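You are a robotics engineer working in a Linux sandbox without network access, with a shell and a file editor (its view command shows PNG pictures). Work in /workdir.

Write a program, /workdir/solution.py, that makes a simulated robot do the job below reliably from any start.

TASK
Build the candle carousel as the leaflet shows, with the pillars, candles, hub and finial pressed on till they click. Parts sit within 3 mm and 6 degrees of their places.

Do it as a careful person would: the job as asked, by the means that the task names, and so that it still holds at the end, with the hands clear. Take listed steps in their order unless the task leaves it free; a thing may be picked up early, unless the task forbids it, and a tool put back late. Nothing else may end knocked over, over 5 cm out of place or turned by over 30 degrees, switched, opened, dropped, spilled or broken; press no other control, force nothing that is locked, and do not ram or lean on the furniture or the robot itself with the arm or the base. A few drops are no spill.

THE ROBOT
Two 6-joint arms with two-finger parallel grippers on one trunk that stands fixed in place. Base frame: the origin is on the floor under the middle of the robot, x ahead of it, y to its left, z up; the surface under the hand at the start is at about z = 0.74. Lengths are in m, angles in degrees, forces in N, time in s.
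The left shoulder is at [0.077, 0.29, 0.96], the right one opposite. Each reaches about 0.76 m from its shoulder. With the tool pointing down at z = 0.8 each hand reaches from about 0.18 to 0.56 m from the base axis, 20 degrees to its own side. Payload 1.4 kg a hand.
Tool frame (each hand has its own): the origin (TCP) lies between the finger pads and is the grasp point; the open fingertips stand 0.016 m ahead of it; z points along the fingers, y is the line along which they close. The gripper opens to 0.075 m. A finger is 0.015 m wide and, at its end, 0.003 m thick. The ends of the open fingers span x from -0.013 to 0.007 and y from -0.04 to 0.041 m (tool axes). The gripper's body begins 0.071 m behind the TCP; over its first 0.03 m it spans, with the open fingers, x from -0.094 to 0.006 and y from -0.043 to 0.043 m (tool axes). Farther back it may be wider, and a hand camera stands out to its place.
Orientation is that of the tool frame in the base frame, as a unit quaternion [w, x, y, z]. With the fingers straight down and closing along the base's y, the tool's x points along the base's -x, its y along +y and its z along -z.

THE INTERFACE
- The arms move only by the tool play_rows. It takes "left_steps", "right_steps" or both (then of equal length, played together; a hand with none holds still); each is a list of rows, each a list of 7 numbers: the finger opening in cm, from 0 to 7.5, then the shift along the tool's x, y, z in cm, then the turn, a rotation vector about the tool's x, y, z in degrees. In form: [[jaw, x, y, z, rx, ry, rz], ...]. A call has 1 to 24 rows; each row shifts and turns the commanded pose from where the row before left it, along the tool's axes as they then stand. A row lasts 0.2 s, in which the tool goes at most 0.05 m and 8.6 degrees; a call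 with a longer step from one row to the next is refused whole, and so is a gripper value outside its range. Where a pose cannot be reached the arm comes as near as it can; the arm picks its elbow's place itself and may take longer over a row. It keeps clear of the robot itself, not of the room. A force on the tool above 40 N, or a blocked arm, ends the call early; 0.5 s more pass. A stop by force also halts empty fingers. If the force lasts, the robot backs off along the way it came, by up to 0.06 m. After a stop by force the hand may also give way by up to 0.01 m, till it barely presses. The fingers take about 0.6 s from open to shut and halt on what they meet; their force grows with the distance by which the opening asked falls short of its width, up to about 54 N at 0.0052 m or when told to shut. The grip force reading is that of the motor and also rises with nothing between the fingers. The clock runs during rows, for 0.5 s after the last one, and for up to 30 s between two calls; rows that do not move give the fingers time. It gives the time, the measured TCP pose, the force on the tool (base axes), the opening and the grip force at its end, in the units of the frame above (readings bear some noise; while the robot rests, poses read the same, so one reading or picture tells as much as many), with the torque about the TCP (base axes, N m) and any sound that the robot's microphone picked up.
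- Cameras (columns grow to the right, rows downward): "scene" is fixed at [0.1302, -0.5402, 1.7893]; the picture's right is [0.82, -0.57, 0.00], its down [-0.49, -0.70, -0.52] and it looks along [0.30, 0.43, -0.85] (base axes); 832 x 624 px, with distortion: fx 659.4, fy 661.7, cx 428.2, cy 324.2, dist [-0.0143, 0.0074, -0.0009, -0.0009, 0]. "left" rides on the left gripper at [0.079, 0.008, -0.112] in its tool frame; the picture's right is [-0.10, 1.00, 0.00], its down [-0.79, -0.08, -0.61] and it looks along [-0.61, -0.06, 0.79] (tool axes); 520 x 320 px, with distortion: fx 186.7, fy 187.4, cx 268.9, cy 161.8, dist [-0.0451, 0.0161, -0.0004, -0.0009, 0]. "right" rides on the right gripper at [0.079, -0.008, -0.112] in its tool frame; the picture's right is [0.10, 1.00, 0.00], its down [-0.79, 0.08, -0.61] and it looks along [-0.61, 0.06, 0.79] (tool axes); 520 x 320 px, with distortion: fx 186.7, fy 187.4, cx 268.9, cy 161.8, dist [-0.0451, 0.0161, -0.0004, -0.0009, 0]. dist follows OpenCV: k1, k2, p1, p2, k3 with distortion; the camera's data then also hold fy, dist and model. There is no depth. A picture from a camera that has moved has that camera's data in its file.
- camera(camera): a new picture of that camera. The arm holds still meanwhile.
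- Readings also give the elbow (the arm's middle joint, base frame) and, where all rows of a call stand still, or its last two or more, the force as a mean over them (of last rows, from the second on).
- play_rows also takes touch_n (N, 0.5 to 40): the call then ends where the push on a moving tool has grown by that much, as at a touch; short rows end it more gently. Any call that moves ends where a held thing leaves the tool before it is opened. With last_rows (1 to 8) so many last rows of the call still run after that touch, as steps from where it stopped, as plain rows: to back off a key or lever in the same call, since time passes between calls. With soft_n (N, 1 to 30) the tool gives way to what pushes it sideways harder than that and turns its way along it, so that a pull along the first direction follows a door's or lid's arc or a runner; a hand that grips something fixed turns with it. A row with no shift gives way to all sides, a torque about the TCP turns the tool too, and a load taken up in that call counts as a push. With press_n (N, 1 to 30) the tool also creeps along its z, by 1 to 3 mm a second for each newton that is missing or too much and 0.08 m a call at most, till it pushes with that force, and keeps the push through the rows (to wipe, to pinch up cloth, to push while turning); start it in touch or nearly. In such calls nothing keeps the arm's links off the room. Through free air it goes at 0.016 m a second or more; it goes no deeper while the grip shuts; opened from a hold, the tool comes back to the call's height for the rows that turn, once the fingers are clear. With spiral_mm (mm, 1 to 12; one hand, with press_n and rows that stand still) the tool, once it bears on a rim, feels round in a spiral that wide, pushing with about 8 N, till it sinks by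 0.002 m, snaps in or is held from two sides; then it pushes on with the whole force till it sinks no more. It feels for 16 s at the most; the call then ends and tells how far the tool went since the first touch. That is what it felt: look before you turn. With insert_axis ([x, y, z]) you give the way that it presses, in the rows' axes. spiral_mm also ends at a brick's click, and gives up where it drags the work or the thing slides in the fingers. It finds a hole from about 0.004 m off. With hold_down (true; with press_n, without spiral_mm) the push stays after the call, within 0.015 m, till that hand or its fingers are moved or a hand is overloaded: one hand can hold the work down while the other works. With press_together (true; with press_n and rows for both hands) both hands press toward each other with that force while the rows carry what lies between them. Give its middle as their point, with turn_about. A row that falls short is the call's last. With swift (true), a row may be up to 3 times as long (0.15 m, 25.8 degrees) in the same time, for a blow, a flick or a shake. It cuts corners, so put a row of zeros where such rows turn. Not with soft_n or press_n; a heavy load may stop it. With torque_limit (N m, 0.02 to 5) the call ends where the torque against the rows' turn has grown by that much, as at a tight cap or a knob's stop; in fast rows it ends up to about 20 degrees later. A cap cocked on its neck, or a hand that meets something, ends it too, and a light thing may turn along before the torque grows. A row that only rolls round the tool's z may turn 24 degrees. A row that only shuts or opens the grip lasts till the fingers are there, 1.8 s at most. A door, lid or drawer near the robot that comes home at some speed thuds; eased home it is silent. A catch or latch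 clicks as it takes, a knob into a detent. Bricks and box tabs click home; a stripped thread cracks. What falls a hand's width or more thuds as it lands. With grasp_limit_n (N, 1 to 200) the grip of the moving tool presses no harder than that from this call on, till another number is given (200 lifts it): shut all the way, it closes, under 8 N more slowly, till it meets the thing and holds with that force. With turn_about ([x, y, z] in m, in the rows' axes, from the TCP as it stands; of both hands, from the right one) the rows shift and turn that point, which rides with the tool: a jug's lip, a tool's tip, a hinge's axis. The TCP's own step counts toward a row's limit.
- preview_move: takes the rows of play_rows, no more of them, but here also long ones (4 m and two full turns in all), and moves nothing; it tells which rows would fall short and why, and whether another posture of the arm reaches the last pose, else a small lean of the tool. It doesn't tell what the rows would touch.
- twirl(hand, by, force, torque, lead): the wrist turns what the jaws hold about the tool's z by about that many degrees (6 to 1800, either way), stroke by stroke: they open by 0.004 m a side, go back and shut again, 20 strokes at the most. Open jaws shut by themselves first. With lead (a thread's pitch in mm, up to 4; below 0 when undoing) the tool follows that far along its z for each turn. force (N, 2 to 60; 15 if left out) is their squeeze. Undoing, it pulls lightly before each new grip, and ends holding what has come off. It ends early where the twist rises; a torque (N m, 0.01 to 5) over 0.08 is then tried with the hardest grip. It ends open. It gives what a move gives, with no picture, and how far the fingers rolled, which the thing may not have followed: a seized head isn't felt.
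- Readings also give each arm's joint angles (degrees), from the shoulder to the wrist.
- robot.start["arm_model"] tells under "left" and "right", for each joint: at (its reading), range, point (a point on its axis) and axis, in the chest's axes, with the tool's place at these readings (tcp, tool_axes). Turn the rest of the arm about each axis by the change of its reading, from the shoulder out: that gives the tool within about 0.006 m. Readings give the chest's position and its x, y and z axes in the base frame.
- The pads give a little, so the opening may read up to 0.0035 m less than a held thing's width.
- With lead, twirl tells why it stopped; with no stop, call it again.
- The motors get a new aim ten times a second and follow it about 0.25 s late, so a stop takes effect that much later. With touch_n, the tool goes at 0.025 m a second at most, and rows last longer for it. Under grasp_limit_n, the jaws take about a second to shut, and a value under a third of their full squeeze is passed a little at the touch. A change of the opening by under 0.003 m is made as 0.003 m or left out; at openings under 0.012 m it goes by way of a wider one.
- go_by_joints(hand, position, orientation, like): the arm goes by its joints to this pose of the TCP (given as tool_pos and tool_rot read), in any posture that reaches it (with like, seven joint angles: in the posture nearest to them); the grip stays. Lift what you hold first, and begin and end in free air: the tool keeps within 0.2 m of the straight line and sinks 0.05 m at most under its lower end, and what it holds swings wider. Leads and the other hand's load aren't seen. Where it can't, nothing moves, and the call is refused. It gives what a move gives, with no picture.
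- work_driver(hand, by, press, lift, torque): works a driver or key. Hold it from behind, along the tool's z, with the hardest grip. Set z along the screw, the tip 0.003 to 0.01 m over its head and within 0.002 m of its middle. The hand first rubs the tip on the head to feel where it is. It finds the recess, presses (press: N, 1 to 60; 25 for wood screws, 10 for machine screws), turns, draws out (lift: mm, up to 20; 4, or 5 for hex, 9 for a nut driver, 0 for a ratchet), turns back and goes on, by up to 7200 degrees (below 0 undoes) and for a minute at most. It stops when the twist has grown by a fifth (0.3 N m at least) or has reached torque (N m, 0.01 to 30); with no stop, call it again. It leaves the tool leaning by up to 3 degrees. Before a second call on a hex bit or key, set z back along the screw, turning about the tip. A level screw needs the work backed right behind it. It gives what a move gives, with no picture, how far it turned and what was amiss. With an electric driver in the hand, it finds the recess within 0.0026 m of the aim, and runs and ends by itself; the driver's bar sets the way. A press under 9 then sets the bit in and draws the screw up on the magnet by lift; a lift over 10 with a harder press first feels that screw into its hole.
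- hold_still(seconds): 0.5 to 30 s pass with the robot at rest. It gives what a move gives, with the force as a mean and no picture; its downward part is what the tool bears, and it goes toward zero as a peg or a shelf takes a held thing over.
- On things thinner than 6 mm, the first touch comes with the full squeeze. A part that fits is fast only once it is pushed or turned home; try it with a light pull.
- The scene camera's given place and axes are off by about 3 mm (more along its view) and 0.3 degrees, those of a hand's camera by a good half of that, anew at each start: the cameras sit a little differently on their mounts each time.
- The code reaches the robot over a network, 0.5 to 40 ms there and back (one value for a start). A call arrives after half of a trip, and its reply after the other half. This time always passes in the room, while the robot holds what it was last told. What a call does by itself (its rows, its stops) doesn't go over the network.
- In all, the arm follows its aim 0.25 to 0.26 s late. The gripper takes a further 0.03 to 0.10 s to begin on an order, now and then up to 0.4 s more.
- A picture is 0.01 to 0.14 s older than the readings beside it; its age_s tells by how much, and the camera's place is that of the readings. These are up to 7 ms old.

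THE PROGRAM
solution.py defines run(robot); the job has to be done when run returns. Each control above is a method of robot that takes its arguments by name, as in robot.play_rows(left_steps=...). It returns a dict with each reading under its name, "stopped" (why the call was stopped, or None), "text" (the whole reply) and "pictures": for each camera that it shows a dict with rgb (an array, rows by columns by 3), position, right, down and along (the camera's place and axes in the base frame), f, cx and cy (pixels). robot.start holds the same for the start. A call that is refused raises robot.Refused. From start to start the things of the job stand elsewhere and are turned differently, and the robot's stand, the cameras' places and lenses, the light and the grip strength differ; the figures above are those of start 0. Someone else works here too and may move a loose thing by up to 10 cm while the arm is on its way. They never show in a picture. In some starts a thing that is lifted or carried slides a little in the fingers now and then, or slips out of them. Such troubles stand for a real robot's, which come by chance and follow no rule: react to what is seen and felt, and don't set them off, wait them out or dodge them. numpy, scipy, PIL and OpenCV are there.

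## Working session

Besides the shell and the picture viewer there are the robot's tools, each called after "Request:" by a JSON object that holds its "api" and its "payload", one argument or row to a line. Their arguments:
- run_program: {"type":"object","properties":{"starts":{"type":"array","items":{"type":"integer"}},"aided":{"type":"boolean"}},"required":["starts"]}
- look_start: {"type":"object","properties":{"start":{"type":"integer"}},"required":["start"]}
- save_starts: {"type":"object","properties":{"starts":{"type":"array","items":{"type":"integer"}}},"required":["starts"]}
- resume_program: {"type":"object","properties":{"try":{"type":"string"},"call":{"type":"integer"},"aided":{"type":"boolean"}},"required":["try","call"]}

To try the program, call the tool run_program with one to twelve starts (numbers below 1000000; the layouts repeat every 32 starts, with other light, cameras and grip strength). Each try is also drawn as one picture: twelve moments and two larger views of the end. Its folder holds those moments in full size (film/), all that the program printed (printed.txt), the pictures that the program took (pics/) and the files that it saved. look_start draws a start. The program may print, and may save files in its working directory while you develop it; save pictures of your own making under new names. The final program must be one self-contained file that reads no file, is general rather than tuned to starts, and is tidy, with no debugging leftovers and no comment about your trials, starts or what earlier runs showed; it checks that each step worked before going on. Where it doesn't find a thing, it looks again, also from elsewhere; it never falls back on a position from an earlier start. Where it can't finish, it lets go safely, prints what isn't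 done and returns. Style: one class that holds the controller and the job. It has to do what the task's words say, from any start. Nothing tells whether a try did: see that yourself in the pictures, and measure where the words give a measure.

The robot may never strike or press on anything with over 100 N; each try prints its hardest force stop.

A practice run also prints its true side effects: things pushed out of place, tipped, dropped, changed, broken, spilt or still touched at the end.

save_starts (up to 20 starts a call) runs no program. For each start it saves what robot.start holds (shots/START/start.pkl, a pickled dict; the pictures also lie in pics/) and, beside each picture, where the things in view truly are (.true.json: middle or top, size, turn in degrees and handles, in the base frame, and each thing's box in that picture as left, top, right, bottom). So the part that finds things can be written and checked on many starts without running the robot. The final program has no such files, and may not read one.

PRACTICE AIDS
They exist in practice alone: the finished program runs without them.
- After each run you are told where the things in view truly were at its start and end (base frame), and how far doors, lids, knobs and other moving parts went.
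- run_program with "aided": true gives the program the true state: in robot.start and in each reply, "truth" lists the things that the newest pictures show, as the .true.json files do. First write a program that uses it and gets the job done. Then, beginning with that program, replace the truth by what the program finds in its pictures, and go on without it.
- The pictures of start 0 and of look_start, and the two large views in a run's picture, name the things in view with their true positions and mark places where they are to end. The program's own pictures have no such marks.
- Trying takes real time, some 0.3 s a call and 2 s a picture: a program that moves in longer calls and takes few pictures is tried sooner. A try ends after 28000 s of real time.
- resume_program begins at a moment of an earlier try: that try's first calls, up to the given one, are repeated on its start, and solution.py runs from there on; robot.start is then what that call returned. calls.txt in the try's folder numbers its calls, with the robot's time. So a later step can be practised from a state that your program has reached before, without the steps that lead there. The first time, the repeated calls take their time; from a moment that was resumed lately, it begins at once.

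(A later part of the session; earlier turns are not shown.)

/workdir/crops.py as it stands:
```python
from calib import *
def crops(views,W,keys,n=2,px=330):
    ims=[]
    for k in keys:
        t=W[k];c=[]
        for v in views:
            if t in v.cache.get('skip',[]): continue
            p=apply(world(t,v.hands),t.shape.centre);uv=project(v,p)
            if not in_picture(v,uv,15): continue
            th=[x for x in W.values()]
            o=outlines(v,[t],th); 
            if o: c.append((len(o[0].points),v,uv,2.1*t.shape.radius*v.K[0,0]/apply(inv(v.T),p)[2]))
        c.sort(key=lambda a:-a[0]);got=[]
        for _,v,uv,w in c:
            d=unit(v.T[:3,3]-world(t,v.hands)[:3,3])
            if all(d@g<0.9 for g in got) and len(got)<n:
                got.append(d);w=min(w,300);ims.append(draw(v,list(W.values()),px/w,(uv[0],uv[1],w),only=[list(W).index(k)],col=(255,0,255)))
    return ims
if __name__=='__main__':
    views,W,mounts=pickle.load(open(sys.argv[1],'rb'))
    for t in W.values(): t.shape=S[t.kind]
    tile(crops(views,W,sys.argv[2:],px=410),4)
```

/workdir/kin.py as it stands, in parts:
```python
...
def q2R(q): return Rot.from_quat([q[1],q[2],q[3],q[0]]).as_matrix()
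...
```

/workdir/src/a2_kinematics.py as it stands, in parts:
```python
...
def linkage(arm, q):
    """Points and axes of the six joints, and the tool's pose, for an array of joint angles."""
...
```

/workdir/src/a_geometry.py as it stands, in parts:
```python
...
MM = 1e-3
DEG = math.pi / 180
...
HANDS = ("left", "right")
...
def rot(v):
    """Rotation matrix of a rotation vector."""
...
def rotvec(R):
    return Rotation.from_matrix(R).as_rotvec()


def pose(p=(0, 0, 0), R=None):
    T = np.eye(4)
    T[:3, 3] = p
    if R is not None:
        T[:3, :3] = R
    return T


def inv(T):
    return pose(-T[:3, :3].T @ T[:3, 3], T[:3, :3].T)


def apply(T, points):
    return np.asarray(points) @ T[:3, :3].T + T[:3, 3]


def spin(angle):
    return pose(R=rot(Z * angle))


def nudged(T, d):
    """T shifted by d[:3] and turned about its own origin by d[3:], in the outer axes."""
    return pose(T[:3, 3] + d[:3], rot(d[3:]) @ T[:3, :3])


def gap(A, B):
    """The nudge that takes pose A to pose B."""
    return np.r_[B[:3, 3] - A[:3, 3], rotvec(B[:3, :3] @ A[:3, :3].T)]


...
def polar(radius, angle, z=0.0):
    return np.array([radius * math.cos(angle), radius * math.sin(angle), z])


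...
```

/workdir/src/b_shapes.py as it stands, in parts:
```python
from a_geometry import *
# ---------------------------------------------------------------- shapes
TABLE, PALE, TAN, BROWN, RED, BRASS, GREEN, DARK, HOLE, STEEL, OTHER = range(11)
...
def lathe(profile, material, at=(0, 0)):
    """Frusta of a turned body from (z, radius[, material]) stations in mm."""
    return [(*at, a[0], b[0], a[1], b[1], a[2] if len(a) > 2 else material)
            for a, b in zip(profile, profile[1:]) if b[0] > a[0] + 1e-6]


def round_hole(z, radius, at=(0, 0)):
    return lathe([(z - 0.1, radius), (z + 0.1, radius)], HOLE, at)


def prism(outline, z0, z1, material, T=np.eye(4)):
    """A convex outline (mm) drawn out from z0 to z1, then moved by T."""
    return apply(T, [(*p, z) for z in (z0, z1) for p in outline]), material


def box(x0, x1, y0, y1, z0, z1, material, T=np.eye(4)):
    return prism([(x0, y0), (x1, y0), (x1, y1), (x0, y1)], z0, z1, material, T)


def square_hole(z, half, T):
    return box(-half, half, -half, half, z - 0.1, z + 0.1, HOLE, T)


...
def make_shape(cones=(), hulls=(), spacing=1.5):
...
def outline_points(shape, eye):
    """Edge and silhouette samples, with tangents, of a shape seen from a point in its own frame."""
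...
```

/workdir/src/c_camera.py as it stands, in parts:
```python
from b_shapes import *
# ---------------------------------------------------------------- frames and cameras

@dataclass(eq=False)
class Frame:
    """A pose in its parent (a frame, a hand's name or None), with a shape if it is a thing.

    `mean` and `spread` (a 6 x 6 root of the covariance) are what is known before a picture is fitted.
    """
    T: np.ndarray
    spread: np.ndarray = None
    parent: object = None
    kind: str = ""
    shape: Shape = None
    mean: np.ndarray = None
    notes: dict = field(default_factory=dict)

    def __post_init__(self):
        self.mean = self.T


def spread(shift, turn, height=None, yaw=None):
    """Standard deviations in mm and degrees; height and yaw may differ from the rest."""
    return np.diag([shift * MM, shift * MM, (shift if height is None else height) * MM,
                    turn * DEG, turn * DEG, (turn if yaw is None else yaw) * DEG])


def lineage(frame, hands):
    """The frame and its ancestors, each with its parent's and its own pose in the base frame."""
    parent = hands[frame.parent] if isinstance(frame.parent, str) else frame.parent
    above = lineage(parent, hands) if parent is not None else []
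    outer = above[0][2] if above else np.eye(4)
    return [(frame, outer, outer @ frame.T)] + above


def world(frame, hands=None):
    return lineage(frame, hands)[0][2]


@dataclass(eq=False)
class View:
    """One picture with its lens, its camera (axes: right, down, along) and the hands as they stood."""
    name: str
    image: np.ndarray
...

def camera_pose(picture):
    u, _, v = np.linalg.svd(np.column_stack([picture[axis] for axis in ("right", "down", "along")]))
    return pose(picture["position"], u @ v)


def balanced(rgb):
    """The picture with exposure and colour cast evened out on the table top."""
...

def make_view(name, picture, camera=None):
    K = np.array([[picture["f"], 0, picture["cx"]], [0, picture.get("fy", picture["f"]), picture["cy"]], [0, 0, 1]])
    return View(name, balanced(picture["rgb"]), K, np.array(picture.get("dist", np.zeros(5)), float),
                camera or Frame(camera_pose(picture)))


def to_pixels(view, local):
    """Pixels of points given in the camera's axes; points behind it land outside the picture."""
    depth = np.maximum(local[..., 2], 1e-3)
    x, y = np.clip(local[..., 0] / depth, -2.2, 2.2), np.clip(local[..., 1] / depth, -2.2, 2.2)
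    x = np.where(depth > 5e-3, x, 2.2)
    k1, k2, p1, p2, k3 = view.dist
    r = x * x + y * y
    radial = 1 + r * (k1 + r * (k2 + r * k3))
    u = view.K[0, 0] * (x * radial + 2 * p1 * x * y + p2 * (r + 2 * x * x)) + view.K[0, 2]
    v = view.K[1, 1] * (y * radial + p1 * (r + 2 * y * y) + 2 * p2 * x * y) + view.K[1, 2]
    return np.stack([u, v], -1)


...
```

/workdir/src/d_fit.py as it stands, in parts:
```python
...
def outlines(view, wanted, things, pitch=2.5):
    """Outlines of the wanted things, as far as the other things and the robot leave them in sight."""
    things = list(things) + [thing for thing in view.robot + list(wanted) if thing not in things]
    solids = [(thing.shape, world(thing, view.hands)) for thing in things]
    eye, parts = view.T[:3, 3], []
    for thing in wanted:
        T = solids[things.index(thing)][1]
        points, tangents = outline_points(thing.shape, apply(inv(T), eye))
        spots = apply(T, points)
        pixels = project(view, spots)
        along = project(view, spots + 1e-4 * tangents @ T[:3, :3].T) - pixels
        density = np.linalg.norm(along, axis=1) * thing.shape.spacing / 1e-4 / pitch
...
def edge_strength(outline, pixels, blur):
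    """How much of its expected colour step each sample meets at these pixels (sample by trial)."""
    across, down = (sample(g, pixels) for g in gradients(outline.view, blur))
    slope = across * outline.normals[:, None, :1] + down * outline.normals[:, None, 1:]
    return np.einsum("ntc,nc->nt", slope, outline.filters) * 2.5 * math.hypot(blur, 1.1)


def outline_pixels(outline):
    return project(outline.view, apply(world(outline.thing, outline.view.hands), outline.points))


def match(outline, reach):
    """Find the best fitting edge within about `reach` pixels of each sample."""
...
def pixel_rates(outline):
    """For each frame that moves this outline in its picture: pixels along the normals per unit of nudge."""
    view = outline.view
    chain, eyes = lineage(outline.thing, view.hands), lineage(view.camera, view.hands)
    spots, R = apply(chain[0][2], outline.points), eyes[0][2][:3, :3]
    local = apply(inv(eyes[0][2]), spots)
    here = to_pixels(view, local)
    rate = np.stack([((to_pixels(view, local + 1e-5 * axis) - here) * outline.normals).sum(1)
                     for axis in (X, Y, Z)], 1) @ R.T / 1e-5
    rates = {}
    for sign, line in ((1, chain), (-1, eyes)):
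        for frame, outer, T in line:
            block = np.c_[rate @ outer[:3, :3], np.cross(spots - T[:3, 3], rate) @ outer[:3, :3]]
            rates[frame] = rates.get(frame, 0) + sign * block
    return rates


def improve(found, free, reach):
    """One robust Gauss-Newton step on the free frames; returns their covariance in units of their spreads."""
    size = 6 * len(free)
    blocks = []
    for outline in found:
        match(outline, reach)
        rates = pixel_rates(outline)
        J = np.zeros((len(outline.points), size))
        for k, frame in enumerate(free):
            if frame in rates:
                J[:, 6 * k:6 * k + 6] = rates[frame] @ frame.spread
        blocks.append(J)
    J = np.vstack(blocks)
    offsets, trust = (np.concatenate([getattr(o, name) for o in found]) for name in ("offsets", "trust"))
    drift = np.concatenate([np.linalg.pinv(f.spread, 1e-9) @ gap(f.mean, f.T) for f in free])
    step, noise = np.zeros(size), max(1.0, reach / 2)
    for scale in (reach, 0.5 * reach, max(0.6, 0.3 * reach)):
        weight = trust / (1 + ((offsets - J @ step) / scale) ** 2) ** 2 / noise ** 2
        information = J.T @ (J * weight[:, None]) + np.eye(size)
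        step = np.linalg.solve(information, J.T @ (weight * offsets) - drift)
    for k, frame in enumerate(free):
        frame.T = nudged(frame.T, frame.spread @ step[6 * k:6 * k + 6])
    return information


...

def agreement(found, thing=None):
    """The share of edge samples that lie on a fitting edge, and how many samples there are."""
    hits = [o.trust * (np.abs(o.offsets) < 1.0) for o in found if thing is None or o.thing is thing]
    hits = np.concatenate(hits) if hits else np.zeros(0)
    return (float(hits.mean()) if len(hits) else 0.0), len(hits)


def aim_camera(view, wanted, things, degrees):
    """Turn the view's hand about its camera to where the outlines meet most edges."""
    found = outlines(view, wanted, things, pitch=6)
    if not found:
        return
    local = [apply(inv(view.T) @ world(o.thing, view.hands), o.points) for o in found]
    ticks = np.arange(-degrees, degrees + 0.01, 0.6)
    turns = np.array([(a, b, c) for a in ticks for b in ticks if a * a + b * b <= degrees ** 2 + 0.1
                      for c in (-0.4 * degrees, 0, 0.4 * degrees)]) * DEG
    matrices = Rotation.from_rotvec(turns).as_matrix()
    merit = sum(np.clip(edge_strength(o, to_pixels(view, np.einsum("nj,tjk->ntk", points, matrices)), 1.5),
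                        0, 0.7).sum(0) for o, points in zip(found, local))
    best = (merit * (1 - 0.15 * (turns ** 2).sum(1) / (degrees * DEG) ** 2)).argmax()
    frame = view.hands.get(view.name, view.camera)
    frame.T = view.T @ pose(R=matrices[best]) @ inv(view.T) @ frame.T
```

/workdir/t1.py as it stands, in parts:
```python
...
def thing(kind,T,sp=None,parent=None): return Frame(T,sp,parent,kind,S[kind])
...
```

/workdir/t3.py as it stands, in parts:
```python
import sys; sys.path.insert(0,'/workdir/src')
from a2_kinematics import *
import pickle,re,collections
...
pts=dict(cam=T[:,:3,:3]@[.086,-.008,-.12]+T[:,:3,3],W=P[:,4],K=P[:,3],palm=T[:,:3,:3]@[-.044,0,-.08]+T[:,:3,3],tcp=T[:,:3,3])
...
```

Request:
{"api": "run_program", "payload": {
  "starts": [0],
  "aided": true
}}

```text
start 0: the program ran to its end; ended at 194 s after 244 calls; force stops 0; side effects: none; picture: runs/011_start0/film.png
truly, at the start (base frame, m): carousel base middle [0.504, 0.101, 0.756], turned -93.0 degrees; turntable middle [0.311, -0.35, 0.83], turned -70.0 degrees; fir tree middle [0.485, -0.121, 0.771], turned -172.0 degrees; fir tree middle [0.272, 0.006, 0.771], turned 43.0 degrees; fir tree middle [0.299, -0.045, 0.771], turned -175.0 degrees; three-armed yoke middle [0.622, -0.37, 0.752], turned -167.0 degrees; vane middle [0.405, 0.566, 0.747], turned 64.0 degrees; vane middle [0.381, 0.321, 0.752], turned 61.0 degrees; vane middle [0.593, 0.293, 0.747], turned 10.0 degrees; vane middle [0.642, 0.541, 0.747], turned -177.0 degrees; vane middle [0.54, 0.39, 0.767], turned 0.0 degrees; vane middle [0.705, 0.375, 0.747], turned -95.0 degrees; pillar middle [0.428, -0.088, 0.825], turned -92.0 degrees; candle middle [0.373, -0.086, 0.783], turned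 -92.0 degrees; pillar middle [0.426, -0.14, 0.825], turned -92.0 degrees; candle middle [0.371, -0.138, 0.783], turned -92.0 degrees
truly, at the end (base frame, m): carousel base middle [0.504, 0.101, 0.756], turned -93.0 degrees; turntable middle [0.311, -0.35, 0.83], turned -70.0 degrees; fir tree middle [0.485, -0.121, 0.771], turned -172.0 degrees; fir tree middle [0.272, 0.006, 0.771], turned 43.0 degrees; fir tree middle [0.299, -0.045, 0.771], turned -175.0 degrees; three-armed yoke middle [0.622, -0.37, 0.752], turned -167.0 degrees; vane middle [0.405, 0.566, 0.747], turned 64.0 degrees; vane middle [0.381, 0.321, 0.752], turned 61.0 degrees; vane middle [0.593, 0.293, 0.747], turned 10.0 degrees; vane middle [0.642, 0.541, 0.747], turned -177.0 degrees; vane middle [0.54, 0.39, 0.767], turned 0.0 degrees; vane middle [0.705, 0.375, 0.747], turned -95.0 degrees; pillar middle [0.428, -0.088, 0.825], turned -92.0 degrees; candle middle [0.373, -0.086, 0.783], turned -92.0 degrees; pillar middle [0.426, -0.14, 0.825], turned -92.0 degrees; candle middle [0.371, -0.138, 0.783], turned -92.0 degrees
```

```bash
cd /workdir; cat > t4.py <<'E'
import pickle,numpy as np,cv2
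D=pickle.load(open('play.pkl','rb'))
im=np.full((6*150,1500,3),255,np.uint8)
for j in range(6):
    c=np.degrees([d[1][j] for d in D]);r=np.degrees([d[2][j] for d in D]);r2=np.degrees([d[3][j] for d in D])
    base=np.repeat(c[::61],61)
    for v,col in((c-base,(255,0,0)),(r-base,(0,0,255)),((r-c)*3,(0,140,0))):
        cv2.polylines(im,[np.c_[np.arange(len(c))*6+10,j*150+75-v*20].astype(np.int32)],False,col,1,cv2.LINE_AA)
    cv2.line(im,(0,j*150+75),(1500,j*150+75),(200,200,200))
    dr=np.diff(r,prepend=0);e=r-c
    print(j,[(round(np.median(e[k*61+1:k*61+61][dr[k*61+1:k*61+61]>.1]),2),round(np.median(e[k*61+1:k*61+61][dr[k*61+1:k*61+61]<-.1]),2)) for k in range(4)])
cv2.imwrite('v/m.png',im)
E
python3 t4.py | sed 's/np.float64//g'
```

```text
0 [((-0.17), (0.08)), ((-0.16), (0.07)), ((-0.09), (0.11)), ((-0.1), (0.12))]
1 [((-0.4), (0.27)), ((-0.36), (0.19)), ((-0.38), (0.19)), ((-0.2), (0.21))]
2 [((0.2), (0.25)), ((-0.02), (0.57)), ((0.04), (0.27)), ((0.0), (0.16))]
3 [((-0.19), (-0.05)), ((-0.33), (-0.16)), ((-0.04), (-0.13)), ((-0.19), (0.11))]
4 [((-0.25), (0.09)), ((-0.31), (0.18)), ((-0.08), (0.23)), ((-0.13), (0.16))]
5 [((-0.15), (0.22)), ((-0.21), (0.14)), ((-0.19), (0.1)), ((-0.19), (0.26))]
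```

View /workdir/v/m.png

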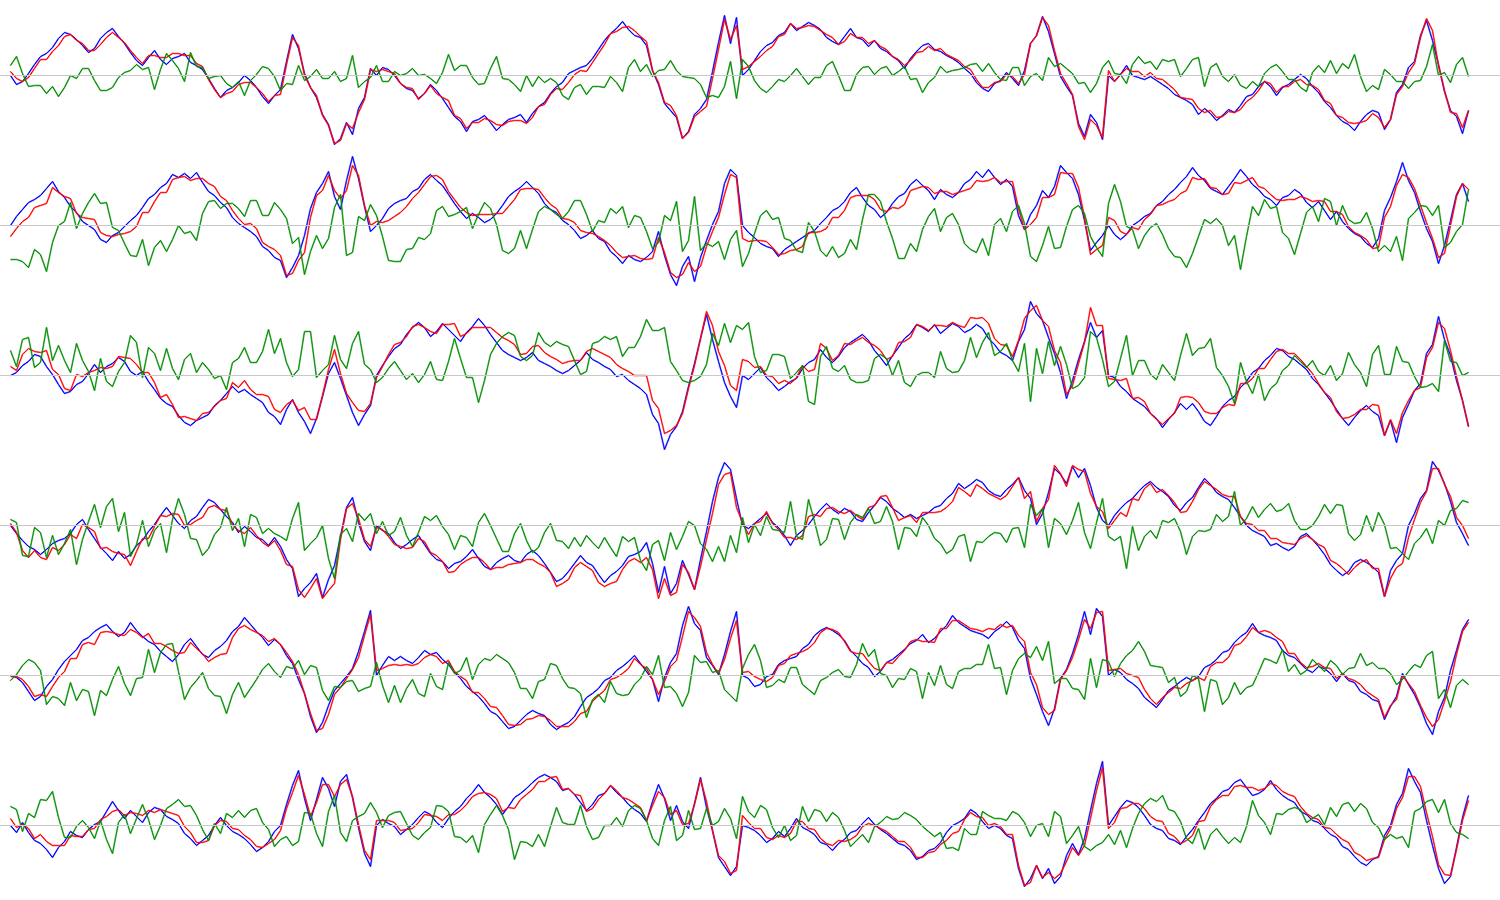

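```bash
cd /workdir; cat > t4.py <<'E'
import pickle,numpy as np,cv2
np.set_printoptions(precision=2,suppress=True,linewidth=170)
D=pickle.load(open('play.pkl','rb'))
im=np.full((800,1200,3),255,np.uint8)
cols=[(255,0,0),(0,0,255),(0,150,0),(0,0,0)]
for j in range(6):
    c=np.degrees([d[1][j] for d in D]);r=np.degrees([d[3][j] for d in D]);r1=np.degrees([d[2][j] for d in D])
    ox,oy=200+400*(j%3),200+400*(j//3)
    cv2.line(im,(ox-190,oy),(ox+190,oy),(200,200,200));cv2.line(im,(ox,oy-190),(ox,oy+190),(200,200,200));cv2.line(im,(ox-190,oy+190),(ox+190,oy-190),(200,200,200))
    for i in range(len(D)):
        if i%61==0: continue
        x,y=c[i]-r1[i-1],r1[i]-r1[i-1]
        if abs(x)<1.5: cv2.circle(im,(int(ox+x*130),int(oy-y*130)),2,cols[i//61],-1)
    print(j,np.std(r-r1),np.mean(r-r1))
cv2.imwrite('v/m.png',im)
e=np.array([(d[5][:3,3]-d[4][:3,3])*1000 for d in D]).reshape(4,61,3);print(e.mean(1),e.std(1))
E
python3 t4.py
```

```text
0 0.04214244972218971 0.0013449875307582032
1 0.057890010071762796 0.04370757495392364
2 0.07872087120889006 0.013548891099564263
3 0.07496678774098514 -0.05498158770311137
4 0.0633466821772086 -0.0010353267569881692
5 0.053520913979365196 0.00020197339743609688
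[[-0.53  0.11 -0.81]
 [-0.73  0.16 -1.19]
 [-0.53  0.12  0.17]
 [-0.37 -0.33 -0.23]] [[0.91 1.38 2.94]
 [1.43 1.05 1.85]
 [1.13 1.2  2.6 ]
 [1.2  1.1  1.54]]
```

View /workdir/v/m.png

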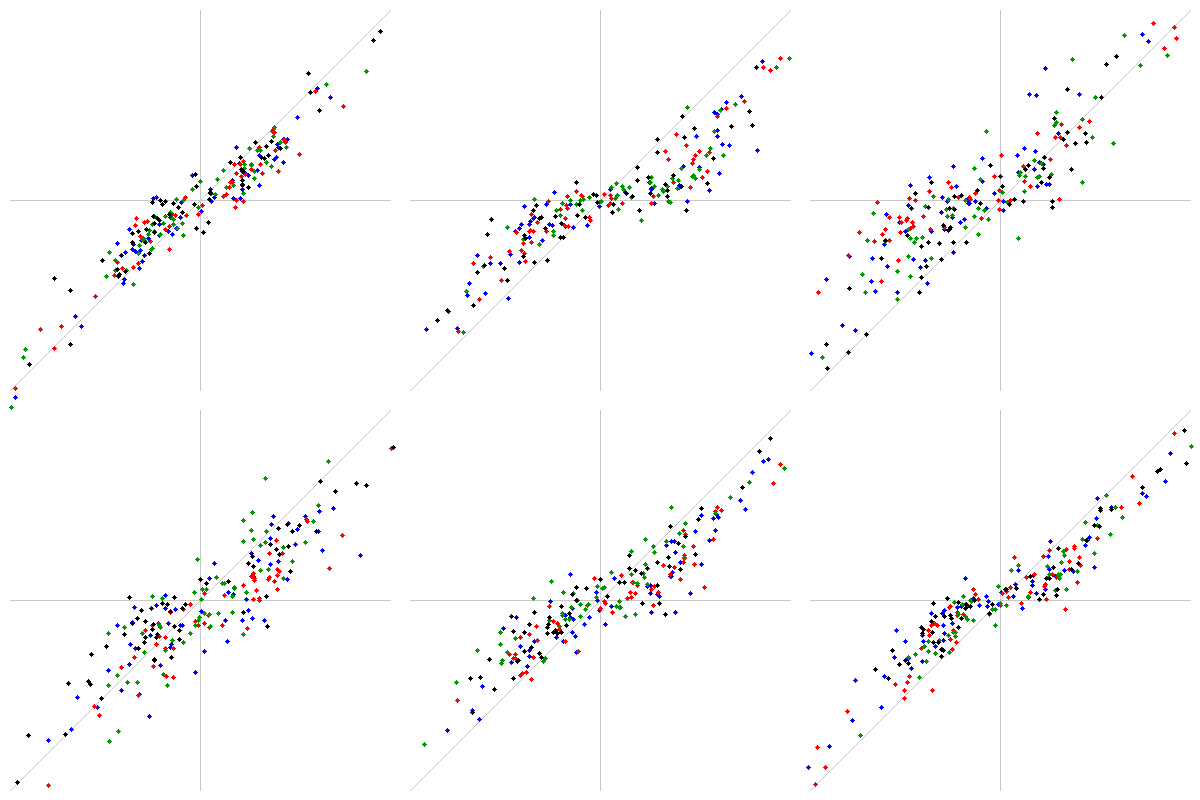

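```bash
cd /workdir; mkdir -p old; cp -r src old/; mv calib*.py crops.py t1.py t2.py armerr.py devview.py old/; cp devshapes.py params.json old/
python3 - <<'E'
import re
p='/workdir/src/b_shapes.py'; s=open(p).read()
s=s.replace('from a_geometry import *','from a2_kinematics import *'); open(p,'w').write(s)
p='/workdir/src/c_camera.py'; s=open(p).read()
a=s.index('@dataclass(eq=False)\nclass Frame'); b=s.index('def camera_pose')
s=s[:a]+'''@dataclass(eq=False)
class Frame:
    """A pose in a parent frame: an anchor, nudged by an error that has its rows in the joint estimate.

    A frame with a shape is a thing; `seat` is the place in the carousel that the thing fills.
    """
    anchor: np.ndarray
    parent: "Frame" = None
    kind: str = ""
    shape: Shape = None
    rows: np.ndarray = field(default_factory=lambda: np.zeros(0, int))
    error: np.ndarray = field(default_factory=lambda: np.zeros(0))
    basis: np.ndarray = field(default_factory=lambda: np.zeros((6, 0)))
    seat: object = None

    @property
    def local(self):
        return nudged(self.anchor, self.basis @ self.error) if len(self.error) else self.anchor

    @property
    def T(self):
        return self.local if self.parent is None else self.parent.T @ self.local


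def spread(shift, turn, height=None, yaw=None):
    """Standard deviations from mm and degrees; height and yaw may differ from the rest."""
    return np.array([shift * MM, shift * MM, (shift if height is None else height) * MM,
                     turn * DEG, turn * DEG, (turn if yaw is None else yaw) * DEG])


def lineage(frame):
    """The frame and its ancestors, each with its parent's and its own pose in the base frame."""
    above = lineage(frame.parent) if frame.parent is not None else []
    outer = above[0][2] if above else np.eye(4)
    return [(frame, outer, outer @ frame.local)] + above


@dataclass(eq=False)
class View:
    """One picture with its lens and its camera (axes: right, down, along)."""
    image: np.ndarray
    K: np.ndarray
    dist: np.ndarray
    camera: Frame
    cache: dict = field(default_factory=dict)

    @property
    def T(self):
        return self.camera.T


'''+s[b:]
a=s.index('def make_view'); b=s.index('def to_pixels')
s=s[:a]+'''def make_view(picture, camera):
    K = np.array([[picture["f"], 0, picture["cx"]], [0, picture.get("fy", picture["f"]), picture["cy"]], [0, 0, 1]])
    return View(balanced(picture["rgb"]), K, np.array(picture.get("dist", np.zeros(5)), float), camera)


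'''+s[b:]
open(p,'w').write(s)

p='/workdir/src/d_fit.py'; s=open(p).read()
s=s.replace('''    things = list(things) + [thing for thing in view.robot + list(wanted) if thing not in things]
    solids = [(thing.shape, world(thing, view.hands)) for thing in things]''','''    things = list(things) + [thing for thing in wanted if thing not in things]
    solids = [(thing.shape, thing.T) for thing in things]''')
s=s.replace('as far as the other things and the robot leave','as far as the other things leave')
s=s.replace('apply(world(outline.thing, outline.view.hands), outline.points)','apply(outline.thing.T, outline.points)')
s=s.replace('lineage(outline.thing, view.hands), lineage(view.camera, view.hands)','lineage(outline.thing), lineage(view.camera)')
s=s.replace('pixels along the normals per unit of nudge','pixels along the normals per unit of its error')
s=s.replace('rates[frame] = rates.get(frame, 0) + sign * block','rates[frame] = rates.get(frame, 0) + sign * block @ frame.basis')
a=s.index('def improve'); b=s.index('def agreement')
s=s[:a]+'''def edge_equations(found, free, reach):
    """The outlines matched to edges: rates by the free frames' errors, offsets in pixels, and trust."""
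    blocks = []
    for outline in found:
        match(outline, reach)
        rates = pixel_rates(outline)
        blocks.append(np.hstack([rates.get(frame, np.zeros((len(outline.points), len(frame.rows))))
                                 for frame in free]))
    return (np.vstack(blocks), *(np.concatenate([getattr(o, name) for o in found]) for name in ("offsets", "trust")))


'''+s[b:]
a=s.index('def aim_camera')
s=s[:a]+'''def best_turn(view, found, degrees):
    """The turn of the camera about its own axes at which the outlines meet most edges."""
    local = [apply(inv(view.T) @ o.thing.T, o.points) for o in found]
    ticks = np.arange(-degrees, degrees + 0.01, 0.6)
    turns = np.array([(a, b, c) for a in ticks for b in ticks if a * a + b * b <= degrees ** 2 + 0.1
                      for c in (-0.4 * degrees, 0, 0.4 * degrees)]) * DEG
    matrices = Rotation.from_rotvec(turns).as_matrix()
    merit = sum(np.clip(edge_strength(o, to_pixels(view, np.einsum("nj,tjk->ntk", points, matrices)), 1.5),
                        0, 0.7).sum(0) for o, points in zip(found, local))
    return turns[(merit * (1 - 0.15 * (turns ** 2).sum(1) / (degrees * DEG) ** 2)).argmax()]
'''
open(p,'w').write(s)
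E
python3 - <<'E'
import json
P=json.load(open('/workdir/params.json'))
for k in('finger','palm','vane'): print(k,{a:round(b,1) for a,b in P[k].items()})
import pickle,numpy as np
for i in (0,1,2):
    s=pickle.load(open(f'/workdir/shots/{i}/start.pkl','rb'))
    import sys; sys.path.insert(0,'/workdir/src'); sys.path.insert(0,'/workdir')
    from c_camera import *; from kin import q2R
    for h in HANDS:
        M=inv(pose(s[h+'_tool_pos'],q2R(s[h+'_tool_rot'])))@camera_pose(s['pictures'][h]); print(h,(M[:3,3]*1000).round(1),(rotvec(M[:3,:3])/DEG).round(1),round(s['pictures'][h]['f'],1))
E
```

```text
finger {'zt': 16, 'ta': -6.3, 'tb': 3.8, 'tt': 3.3, 'zm': -4.8, 'ma': -22.4, 'mb': 2.5, 'mt': 7.3, 'mi': -0.1, 'zb': -53.5, 'ba': -74.3, 'bb': 7.8, 'bt': 21.1, 'bi': 4.9}
palm {'z0': -71, 'x0': -94, 'x1': 6, 'y': 43}
vane {'p': 3.5, 'hp': 12.0, 'w': 4.9, 'hs': 10.7, 'x0': -4.5, 'x1': 42.3, 'zb': 5.5, 't': -0.0, 'xa': 40.6, 'wa': 7.4, 'xb': 61.3, 'wb': 17.4, 'xc': 103.0, 'wc': 22.3, 'xd': 108.6, 'wd': 16.9, 'ang': 29.8}
left [  79.6    7.6 -112.4] [-28.5 -31.4  91.8] 186.7
right [  78.2   -7.9 -112.6] [-30.6 -27.8  81.2] 186.7
left [  79.5    8.2 -112.3] [-28.3 -31.5  91.8] 186.7
right [  77.9   -7.8 -112.3] [-30.5 -27.8  81.1] 186.7
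left [  78.3    8.  -112.2] [-28.5 -31.4  91.8] 186.7
right [  79.8   -8.4 -112.5] [-30.7 -27.8  81. ] 186.7
```

```bash
cd /workdir; cat > src/b2_parts.py <<'E'
from b_shapes import *
# ---------------------------------------------------------------- the kit, in mm

TABLE_Z = 0.74
THIRDS = np.arange(3) * 120 * DEG
SIXTHS = np.arange(6) * 60 * DEG
PILLAR_SPOTS = [tuple(polar(72, a + 90 * DEG)[:2]) for a in THIRDS]
CUP_SPOTS = [tuple(polar(98, a + 30 * DEG)[:2]) for a in THIRDS]
TREE_SPOTS = [tuple(polar(34, a + 90 * DEG)[:2]) for a in THIRDS]
RACK_ROWS = {"tree": (-55, 4.4, 10.3), "candle": (0, 7.6, 6), "pillar": (55, 4.5, 10)}     # x, hole radius, foot z
RACK_COLUMNS = (-52, 0, 52)
TRAY_HOLES = [(x, y) for x in (-75, 75) for y in (-75, 0, 75)]
BLADE = [(40.6, 7.4), (61.3, 17.4), (103, 22.3), (108.6, 16.9)]


def kit_shapes():
    base = lathe([(0, 115), (16, 115)], BROWN) + lathe([(16, 8.8), (24.5, 8.8)], BRASS) + round_hole(24.5, 3.9)
    yoke = lathe([(9.7, 13.7), (24.4, 13.7)], BROWN) + round_hole(24.4, 4.1)
    turntable = lathe([(0, 3.5, STEEL), (23.7, 3.5), (23.7, 52), (32.5, 52), (32.5, 7.1), (118.5, 7.1), (118.5, 8.1),
                       (128.7, 8.1), (128.7, 3.7, STEEL), (197, 3.7)], PALE)
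    for pillar, cup, tree in zip(PILLAR_SPOTS, CUP_SPOTS, TREE_SPOTS):
        base += round_hole(16, 4.7, pillar) + round_hole(31, 7.3, cup)
        base += lathe([(16, 14.4), (19, 14.4), (19, 9.6), (31, 9.6)], BRASS, cup)
        yoke += lathe([(0, 14.8), (9.7, 14.8)], BROWN, pillar) + round_hole(9.7, 5, pillar)
        turntable += round_hole(32.5, 4, tree)
    rails = [box(x - 14, x + 14, -105.5, 105.5, 6, 24.3, TAN) for x in (-75, 75)]
    blade = prism(BLADE + [(x, -y) for x, y in BLADE[::-1]], -0.8, 0.8, PALE, pose((0, 0, 5.5), rot(X * 30 * DEG)))
    return {
        "base": make_shape(base, spacing=3),
        "rack": make_shape([cone for x, r, _ in RACK_ROWS.values() for y in RACK_COLUMNS
                            for cone in round_hole(19.3, r, (x, y))], [box(-78, 78, -75, 75, 0, 19.3, TAN)], 3),
        "block": make_shape(round_hole(28.3, 4.5), [box(-40, 40, -40, 40, 0, 28.3, TAN)], 3),
        "tray": make_shape([], [box(-95.5, 95.5, -105.5, 105.5, 0, 6, TAN)] + rails
                           + [square_hole(24.3, 3.6, pose((*at, 0))) for at in TRAY_HOLES], 3),
        "turntable": make_shape(turntable, spacing=2),
        "tree": make_shape(lathe([(0, 3.6, BROWN), (9, 3.6), (9, 13.1), (32, 10.4), (32, 11.2), (42, 7.8), (63, 0.5)],
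                                 GREEN)),
        "pillar": make_shape(lathe([(0, 4), (12, 4), (12, 8.5), (15, 8.5, RED), (18, 8.5), (32, 8.4), (37, 7.1),
                                    (75, 8), (111, 7.1), (116, 8.4), (131, 8.5, RED), (135, 8.5), (140, 8.5),
                                    (140, 4.2), (150, 4.2)], PALE)),
        "candle": make_shape(lathe([(0, 6.9), (67, 6.9), (71, 4)], RED)),
        "yoke": make_shape(yoke, [box(0, 72, -14.8, 14.8, 0, 9.7, BROWN, spin(a + 90 * DEG)) for a in THIRDS], 2),
        "hub": make_shape(lathe([(0, 20), (11.7, 20), (11.7, 28), (28.8, 28), (28.8, 2.9, PALE), (40.5, 2.9)], RED),
                          [square_hole(28.8, 3.7, spin(a) @ pose((19, 0, 0))) for a in SIXTHS]),
        "vane": make_shape([], [box(-3.3, 3.3, -3.3, 3.3, -12, 0, PALE), box(-4.5, 42.3, -4.9, 4.9, 0, 10.7, PALE),
                                blade]),
        "finial": make_shape(lathe([(0, 8.2), (9, 8.2), (25, 9.5), (34, 6), (46, 0.6)], BRASS)),
    }


SHAPES = kit_shapes()
E
cat > src/e_body.py <<'E'
from d_fit import *
# ---------------------------------------------------------------- the robot's body and its clearance

# Sections of a finger in mm: z, the range of x, and how far its faces lie outside the jaw's gap.
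FINGER = np.array([(16, -6.3, 3.8, 0, 3.3), (-5, -22.4, 3, 0, 7.3), (-53.5, -76, 7.8, 4.9, 21), (-72, -90, 8, 5, 23)])
TRUNK = make_shape([], [box(-100, 160, -430, 430, 700, 862, DARK)], 100)
FAR = 0.04      # a clearance that counts as free


def finger_shape(sign):
    rings = [[(x0, sign * inner, z), (x1, sign * inner, z), (x1, sign * outer, z), (x0, sign * outer, z)]
             for z, x0, x1, inner, outer in FINGER]
    return make_shape([], [(np.array(b + a), DARK) for a, b in zip(rings, rings[1:])], 2)


def finger_balls():
    """Balls (x, y, z, radius) that fill the finger on the +y side of a shut gripper."""
    balls = []
    for z in (14.3, 10, 5, -1, -8, -17, -28, -42, -60):
        x0, x1, inner, outer = (np.interp(-z, -FINGER[:, 0], column) for column in FINGER.T[1:])
        radius = (outer - inner) / 2
        count = round((x1 - x0) / (2 * radius + 3)) + 1
        balls += [(x, inner + radius, z, radius) for x in np.linspace(x0 + radius, x1 - radius, count)]
    return np.array(balls) * MM


FINGER_SHAPES = [finger_shape(1), finger_shape(-1)]
PALM_SHAPE = make_shape([], [box(-94, 6, -43, 43, -100, -64, DARK)], 4)
FINGER_BALLS = finger_balls()
HAND_BALLS = np.array([(x, y, -83, 20) for x in (-82, -57, -32, -8) for y in (-32, 0, 32)]
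                      + [(-44, 0, z, 36) for z in (-115, -145, -175)]
                      + [(x, 0, -122, 14) for x in (0, 20, 40, 60)] + [(85, 0, -120, 27)]) * MM


def hand_balls(opening):
    finger = FINGER_BALLS + [0, opening / 2, 0, 0]
    return np.vstack([finger, finger * [1, -1, 1, 1], HAND_BALLS])


def load_balls(load):
    """Balls on the edges of a held thing, in tool axes."""
    points = outline_points(load.shape, X)[0]
    points = points[np.unique((points / (7 * MM)).round(), axis=0, return_index=True)[1]]
    return np.c_[apply(load.local, points), np.full(len(points), 2 * MM)]


def body_balls(arm, q, balls):
    """Centres (posture by ball) and radii of the balls that ride on the tool and of those on the links."""
    points, axes, T = linkage(arm, q)
    shoulder, elbow, knuckle, centre = (points[:, k] for k in (1, 2, 3, 4))
    links = [(elbow + share * (shoulder - elbow), 55) for share in (0, 0.3)]
    links += [(knuckle + share * (elbow - knuckle), 50) for share in (0, 0.25, 0.5, 0.75)]
    links += [(centre + 0.055 * axes[:, 4], 42), ((centre + knuckle) / 2 + 0.055 * axes[:, 4], 42)]
    riding = balls[:, :3] @ T[:, :3, :3].transpose(0, 2, 1) + T[:, None, :3, 3]
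    return (np.concatenate([riding, np.stack([p for p, _ in links], 1)], 1),
            np.r_[balls[:, 3], [r * MM for _, r in links]])


def distance(shape, points):
    """How far points in its own frame lie outside a shape (an underestimate near sharp corners)."""
    best = np.full(len(points), np.inf)
    radial = {}
    for x, y, z0, z1, r0, r1, material in shape.cones:
        if material != HOLE:
            if (x, y) not in radial:
                radial[x, y] = np.hypot(points[:, 0] - x, points[:, 1] - y)
            level = np.clip(points[:, 2], z0, z1)
            out = radial[x, y] - r0 - (r1 - r0) * (level - z0) / (z1 - z0)
            best = np.minimum(best, np.hypot(np.maximum(out, 0), points[:, 2] - level))
    for planes in shape.planes[shape.hull_material != HOLE]:
        best = np.minimum(best, (points @ planes[:, :3].T + planes[:, 3]).max(1))
    return best


def clearance(centres, radii, solids):
    """For each posture, the least gap (up to FAR) between its balls and the table or the (shape, pose) pairs."""
    gaps = np.minimum(centres[..., 2] - TABLE_Z - radii, FAR)
    flat, radii = centres.reshape(-1, 3), np.broadcast_to(radii, gaps.shape).ravel()
    gaps, xs = gaps.ravel(), np.ascontiguousarray(flat.T)
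    for shape, T in solids:
        outline = apply(T, shape.edge_points)
        low, high = outline.min(0) - FAR, outline.max(0) + FAR
        near = np.flatnonzero((xs[2] - radii < high[2]) & (np.abs(2 * xs[1] - low[1] - high[1])
                                                          < high[1] - low[1] + 2 * radii))
        near = near[np.abs(2 * xs[0, near] - low[0] - high[0]) < high[0] - low[0] + 2 * radii[near]]
        if len(near):
            gaps[near] = np.minimum(gaps[near], distance(shape, apply(inv(T), flat[near])) - radii[near])
    return gaps.reshape(centres.shape[:2]).min(1)
E
sed -i 's/^from b_shapes import \*/from b2_parts import */' src/c_camera.py
cat >> t3.py <<'E'
from e_body import *
import time
b=hand_balls(.075);print(len(b));t=time.time()
c,r=body_balls(arm,q,b);c[...,2]+=1
for x in(140,150,160,170):
  for z in(850,860,870,880):
    S=make_shape([], [box(-100, x, -430, 430, 700, z, DARK)], 100)
    g=clearance(c,r,[(S,pose((0,0,1)))])*1000
    print(x,z,'ok pct',np.percentile(g[ok],[0,.3,1,3]),'bad pct',np.percentile(g[bad],[85,90,95,98,100]))
print(time.time()-t)
E
python3 t3.py | tail -18
```

```text
90
140 850 ok pct [-3.3   5.57 11.84 23.91] bad pct [14.76 18.29 26.16 38.99 40.  ]
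140 860 ok pct [-13.3   -4.34   6.49  20.21] bad pct [13.25 16.58 23.58 38.99 40.  ]
140 870 ok pct [-19.74 -12.74  -0.58  14.21] bad pct [12.45 15.68 23.58 37.84 40.  ]
140 880 ok pct [-25.02 -20.52  -5.26  10.29] bad pct [10.28 15.6  23.54 36.96 40.  ]
150 850 ok pct [-3.3   2.14  7.67 17.14] bad pct [ 7.63 10.1  19.28 36.42 40.  ]
150 860 ok pct [-13.3   -4.43   3.06  14.74] bad pct [ 6.14  9.04 16.24 35.96 40.  ]
150 870 ok pct [-23.3  -14.34  -1.51  10.77] bad pct [ 4.88  8.15 13.58 35.96 40.  ]
150 880 ok pct [-29.74 -22.74 -10.43   4.42] bad pct [ 4.18  7.   13.58 35.04 40.  ]
160 850 ok pct [-8.79 -2.51  3.86  9.49] bad pct [ 1.79  5.8  17.88 34.93 40.  ]
160 860 ok pct [-13.3   -7.86  -2.3    7.71] bad pct [-1.06  3.58 13.51 34.23 40.  ]
160 870 ok pct [-23.3  -14.43  -6.94   5.02] bad pct [-2.26  2.18  8.15 34.23 40.  ]
160 880 ok pct [-33.3  -24.34 -11.13   0.92] bad pct [-3.9  -0.84  7.71 33.55 40.  ]
170 850 ok pct [-18.79  -7.01  -3.29   1.36] bad pct [-3.8   1.93 10.77 34.4  40.  ]
170 860 ok pct [-18.79 -12.51  -6.14  -0.17] bad pct [-6.26 -2.29 10.77 33.25 40.  ]
170 870 ok pct [-23.3  -17.86 -11.65  -1.54] bad pct [-8.21 -4.2   6.89 33.25 40.  ]
170 880 ok pct [-33.3  -24.43 -16.12  -4.34] bad pct [-10.55  -5.65   2.58  33.02  40.  ]
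0.2995331287384033
```

```bash
cd /workdir; cat >> t3.py <<'E'
S=make_shape([], [box(-100, 160, -430, 430, 700, 862, DARK)], 100)
g=clearance(c,r,[(S,pose((0,0,1)))])*1000
print('----')
for j in np.flatnonzero(bad&(g>3)): print(round(g[j]),T[j,:3,3],pts['W'][j],(q[j]/DEG).round(),re.search('short by[^;]*',D[j][3])[0])
E
python3 t3.py | sed -n '/----/,$p'
```

```text
----
8 [ 0.18 -0.6   0.86] [ 0.12 -0.47  0.96] [-70.   0. 173. -61.  88.  -1.] short by 0.269 m and 49.0 degrees
6 [ 0.16 -0.47  0.77] [ 0.16 -0.49  0.94] [-64.  11. 149.  16.  94.  44.] short by 0.143 m and 35.0 degrees
20 [ 0.15 -0.52  0.85] [ 0.29 -0.48  0.95] [-38.  26. 122.  56. 120. -48.] short by 0.076 m and 7.0 degrees
4 [ 0.19 -0.12  0.85] [ 0.2  -0.12  1.03] [ 52.  -3. 136.  47. 103.  91.] short by 0.003 m and 1.0 degrees
12 [ 0.18 -0.42  0.81] [ 0.21 -0.43  0.98] [-41.  -3. 150.  30.  89. -19.] short by 0.136 m and 9.0 degrees
8 [ 0.23 -0.51  0.75] [ 0.22 -0.44  0.91] [-42.  16. 161. -31. 109.  26.] short by 0.097 m and 17.0 degrees
4 [ 0.22 -0.18  0.82] [ 0.19 -0.19  0.99] [ 41. -19. 159.  15.  99.  18.] short by 0.007 m and 1.0 degrees
8 [ 0.17 -0.5   0.76] [ 0.21 -0.48  0.93] [-52.  17. 144.  18.  88. -77.] short by 0.076 m and 5.0 degrees
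6 [ 0.22 -0.17  0.76] [ 0.23 -0.07  0.89] [ 54.  37. 125.  39. 103. -32.] short by 0.003 m and 1.0 degrees
4 [ 0.24 -0.27  0.84] [ 0.21 -0.12  0.92] [ 50.  26. 136.  50. 125. -43.] short by 0.007 m and 4.0 degrees
4 [ 0.23 -0.12  0.77] [ 0.24 -0.15  0.94] [ 38.  12. 146.  12.  63. -68.] short by 0.006 m and 3.0 degrees
5 [ 0.17 -0.46  0.8 ] [ 0.12 -0.57  0.93] [-77.  28. 127.  47.  73.  35.] short by 0.119 m and 33.0 degrees
5 [ 0.19 -0.15  0.81] [ 0.3  -0.1   0.94] [ 40.  33. 116.  58.  84.  12.] short by 0.004 m and 1.0 degrees
8 [ 0.18 -0.48  0.82] [ 0.3  -0.45  0.93] [-32.  29. 124.  50. 115. -42.] short by 0.041 m and 4.0 degrees
18 [ 0.26 -0.41  0.75] [ 0.22 -0.31  0.89] [ -3.  22. 171. -43. 138.  53.] short by 0.11 m and 25.0 degrees
40 [ 0.16 -0.54  0.78] [ 0.11 -0.6   0.93] [-81.  29. 122.  38.  81.  48.] short by 0.168 m and 44.0 degrees
13 [ 0.17 -0.32  0.89] [ 0.24 -0.34  1.05] [-12. -12. 138.  64.  89.   5.] short by 0.023 m and 2.0 degrees
36 [ 0.22 -0.52  0.76] [ 0.12 -0.54  0.9 ] [-75.  23. 144.   6.  40. -82.] short by 0.13 m and 15.0 degrees
40 [ 0.32 -0.52  0.76] [ 0.19 -0.57  0.86] [-65.  40. 129.   6.  22. -85.] short by 0.164 m and 26.0 degrees
7 [ 0.16 -0.46  0.76] [ 0.12 -0.58  0.88] [-77.  41. 122.  46.  74.  27.] short by 0.151 m and 38.0 degrees
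29 [ 0.3  -0.48  0.79] [ 0.21 -0.49  0.93] [-51.  13. 153. -20.  54. -41.] short by 0.083 m and 9.0 degrees
27 [ 0.28 -0.5   0.79] [ 0.19 -0.49  0.94] [-56.  11. 155. -20.  53. -41.] short by 0.087 m and 11.0 degrees
11 [ 0.18 -0.59  0.84] [ 0.13 -0.52  0.99] [-72.  -3. 151.  -7.  79. -13.] short by 0.24 m and 32.0 degrees
40 [ 0.31 -0.55  0.78] [ 0.17 -0.56  0.89] [-66.  32. 143. -32.  28. -50.] short by 0.151 m and 22.0 degrees
14 [ 0.21 -0.42  0.83] [ 0.18 -0.42  1.  ] [-44. -19. 157.  25.  74. -41.] short by 0.142 m and 10.0 degrees
20 [ 0.16 -0.56  0.75] [ 0.05 -0.5   0.87] [-91.  32. 162. -52.  40. -44.] short by 0.33 m and 41.0 degrees
40 [ 0.16 -0.51  0.84] [ 0.12 -0.58  0.99] [-77.  15. 125.  49.  83.  40.] short by 0.113 m and 30.0 degrees
40 [ 0.19 -0.53  0.8 ] [ 0.1  -0.56  0.94] [ -80.   21.  132.   37.   44. -103.] short by 0.078 m and 8.0 degrees
5 [ 0.2  -0.47  0.84] [ 0.11 -0.47  0.99] [-72. -15. 155.  23.  49. -65.] short by 0.2 m and 22.0 degrees
```

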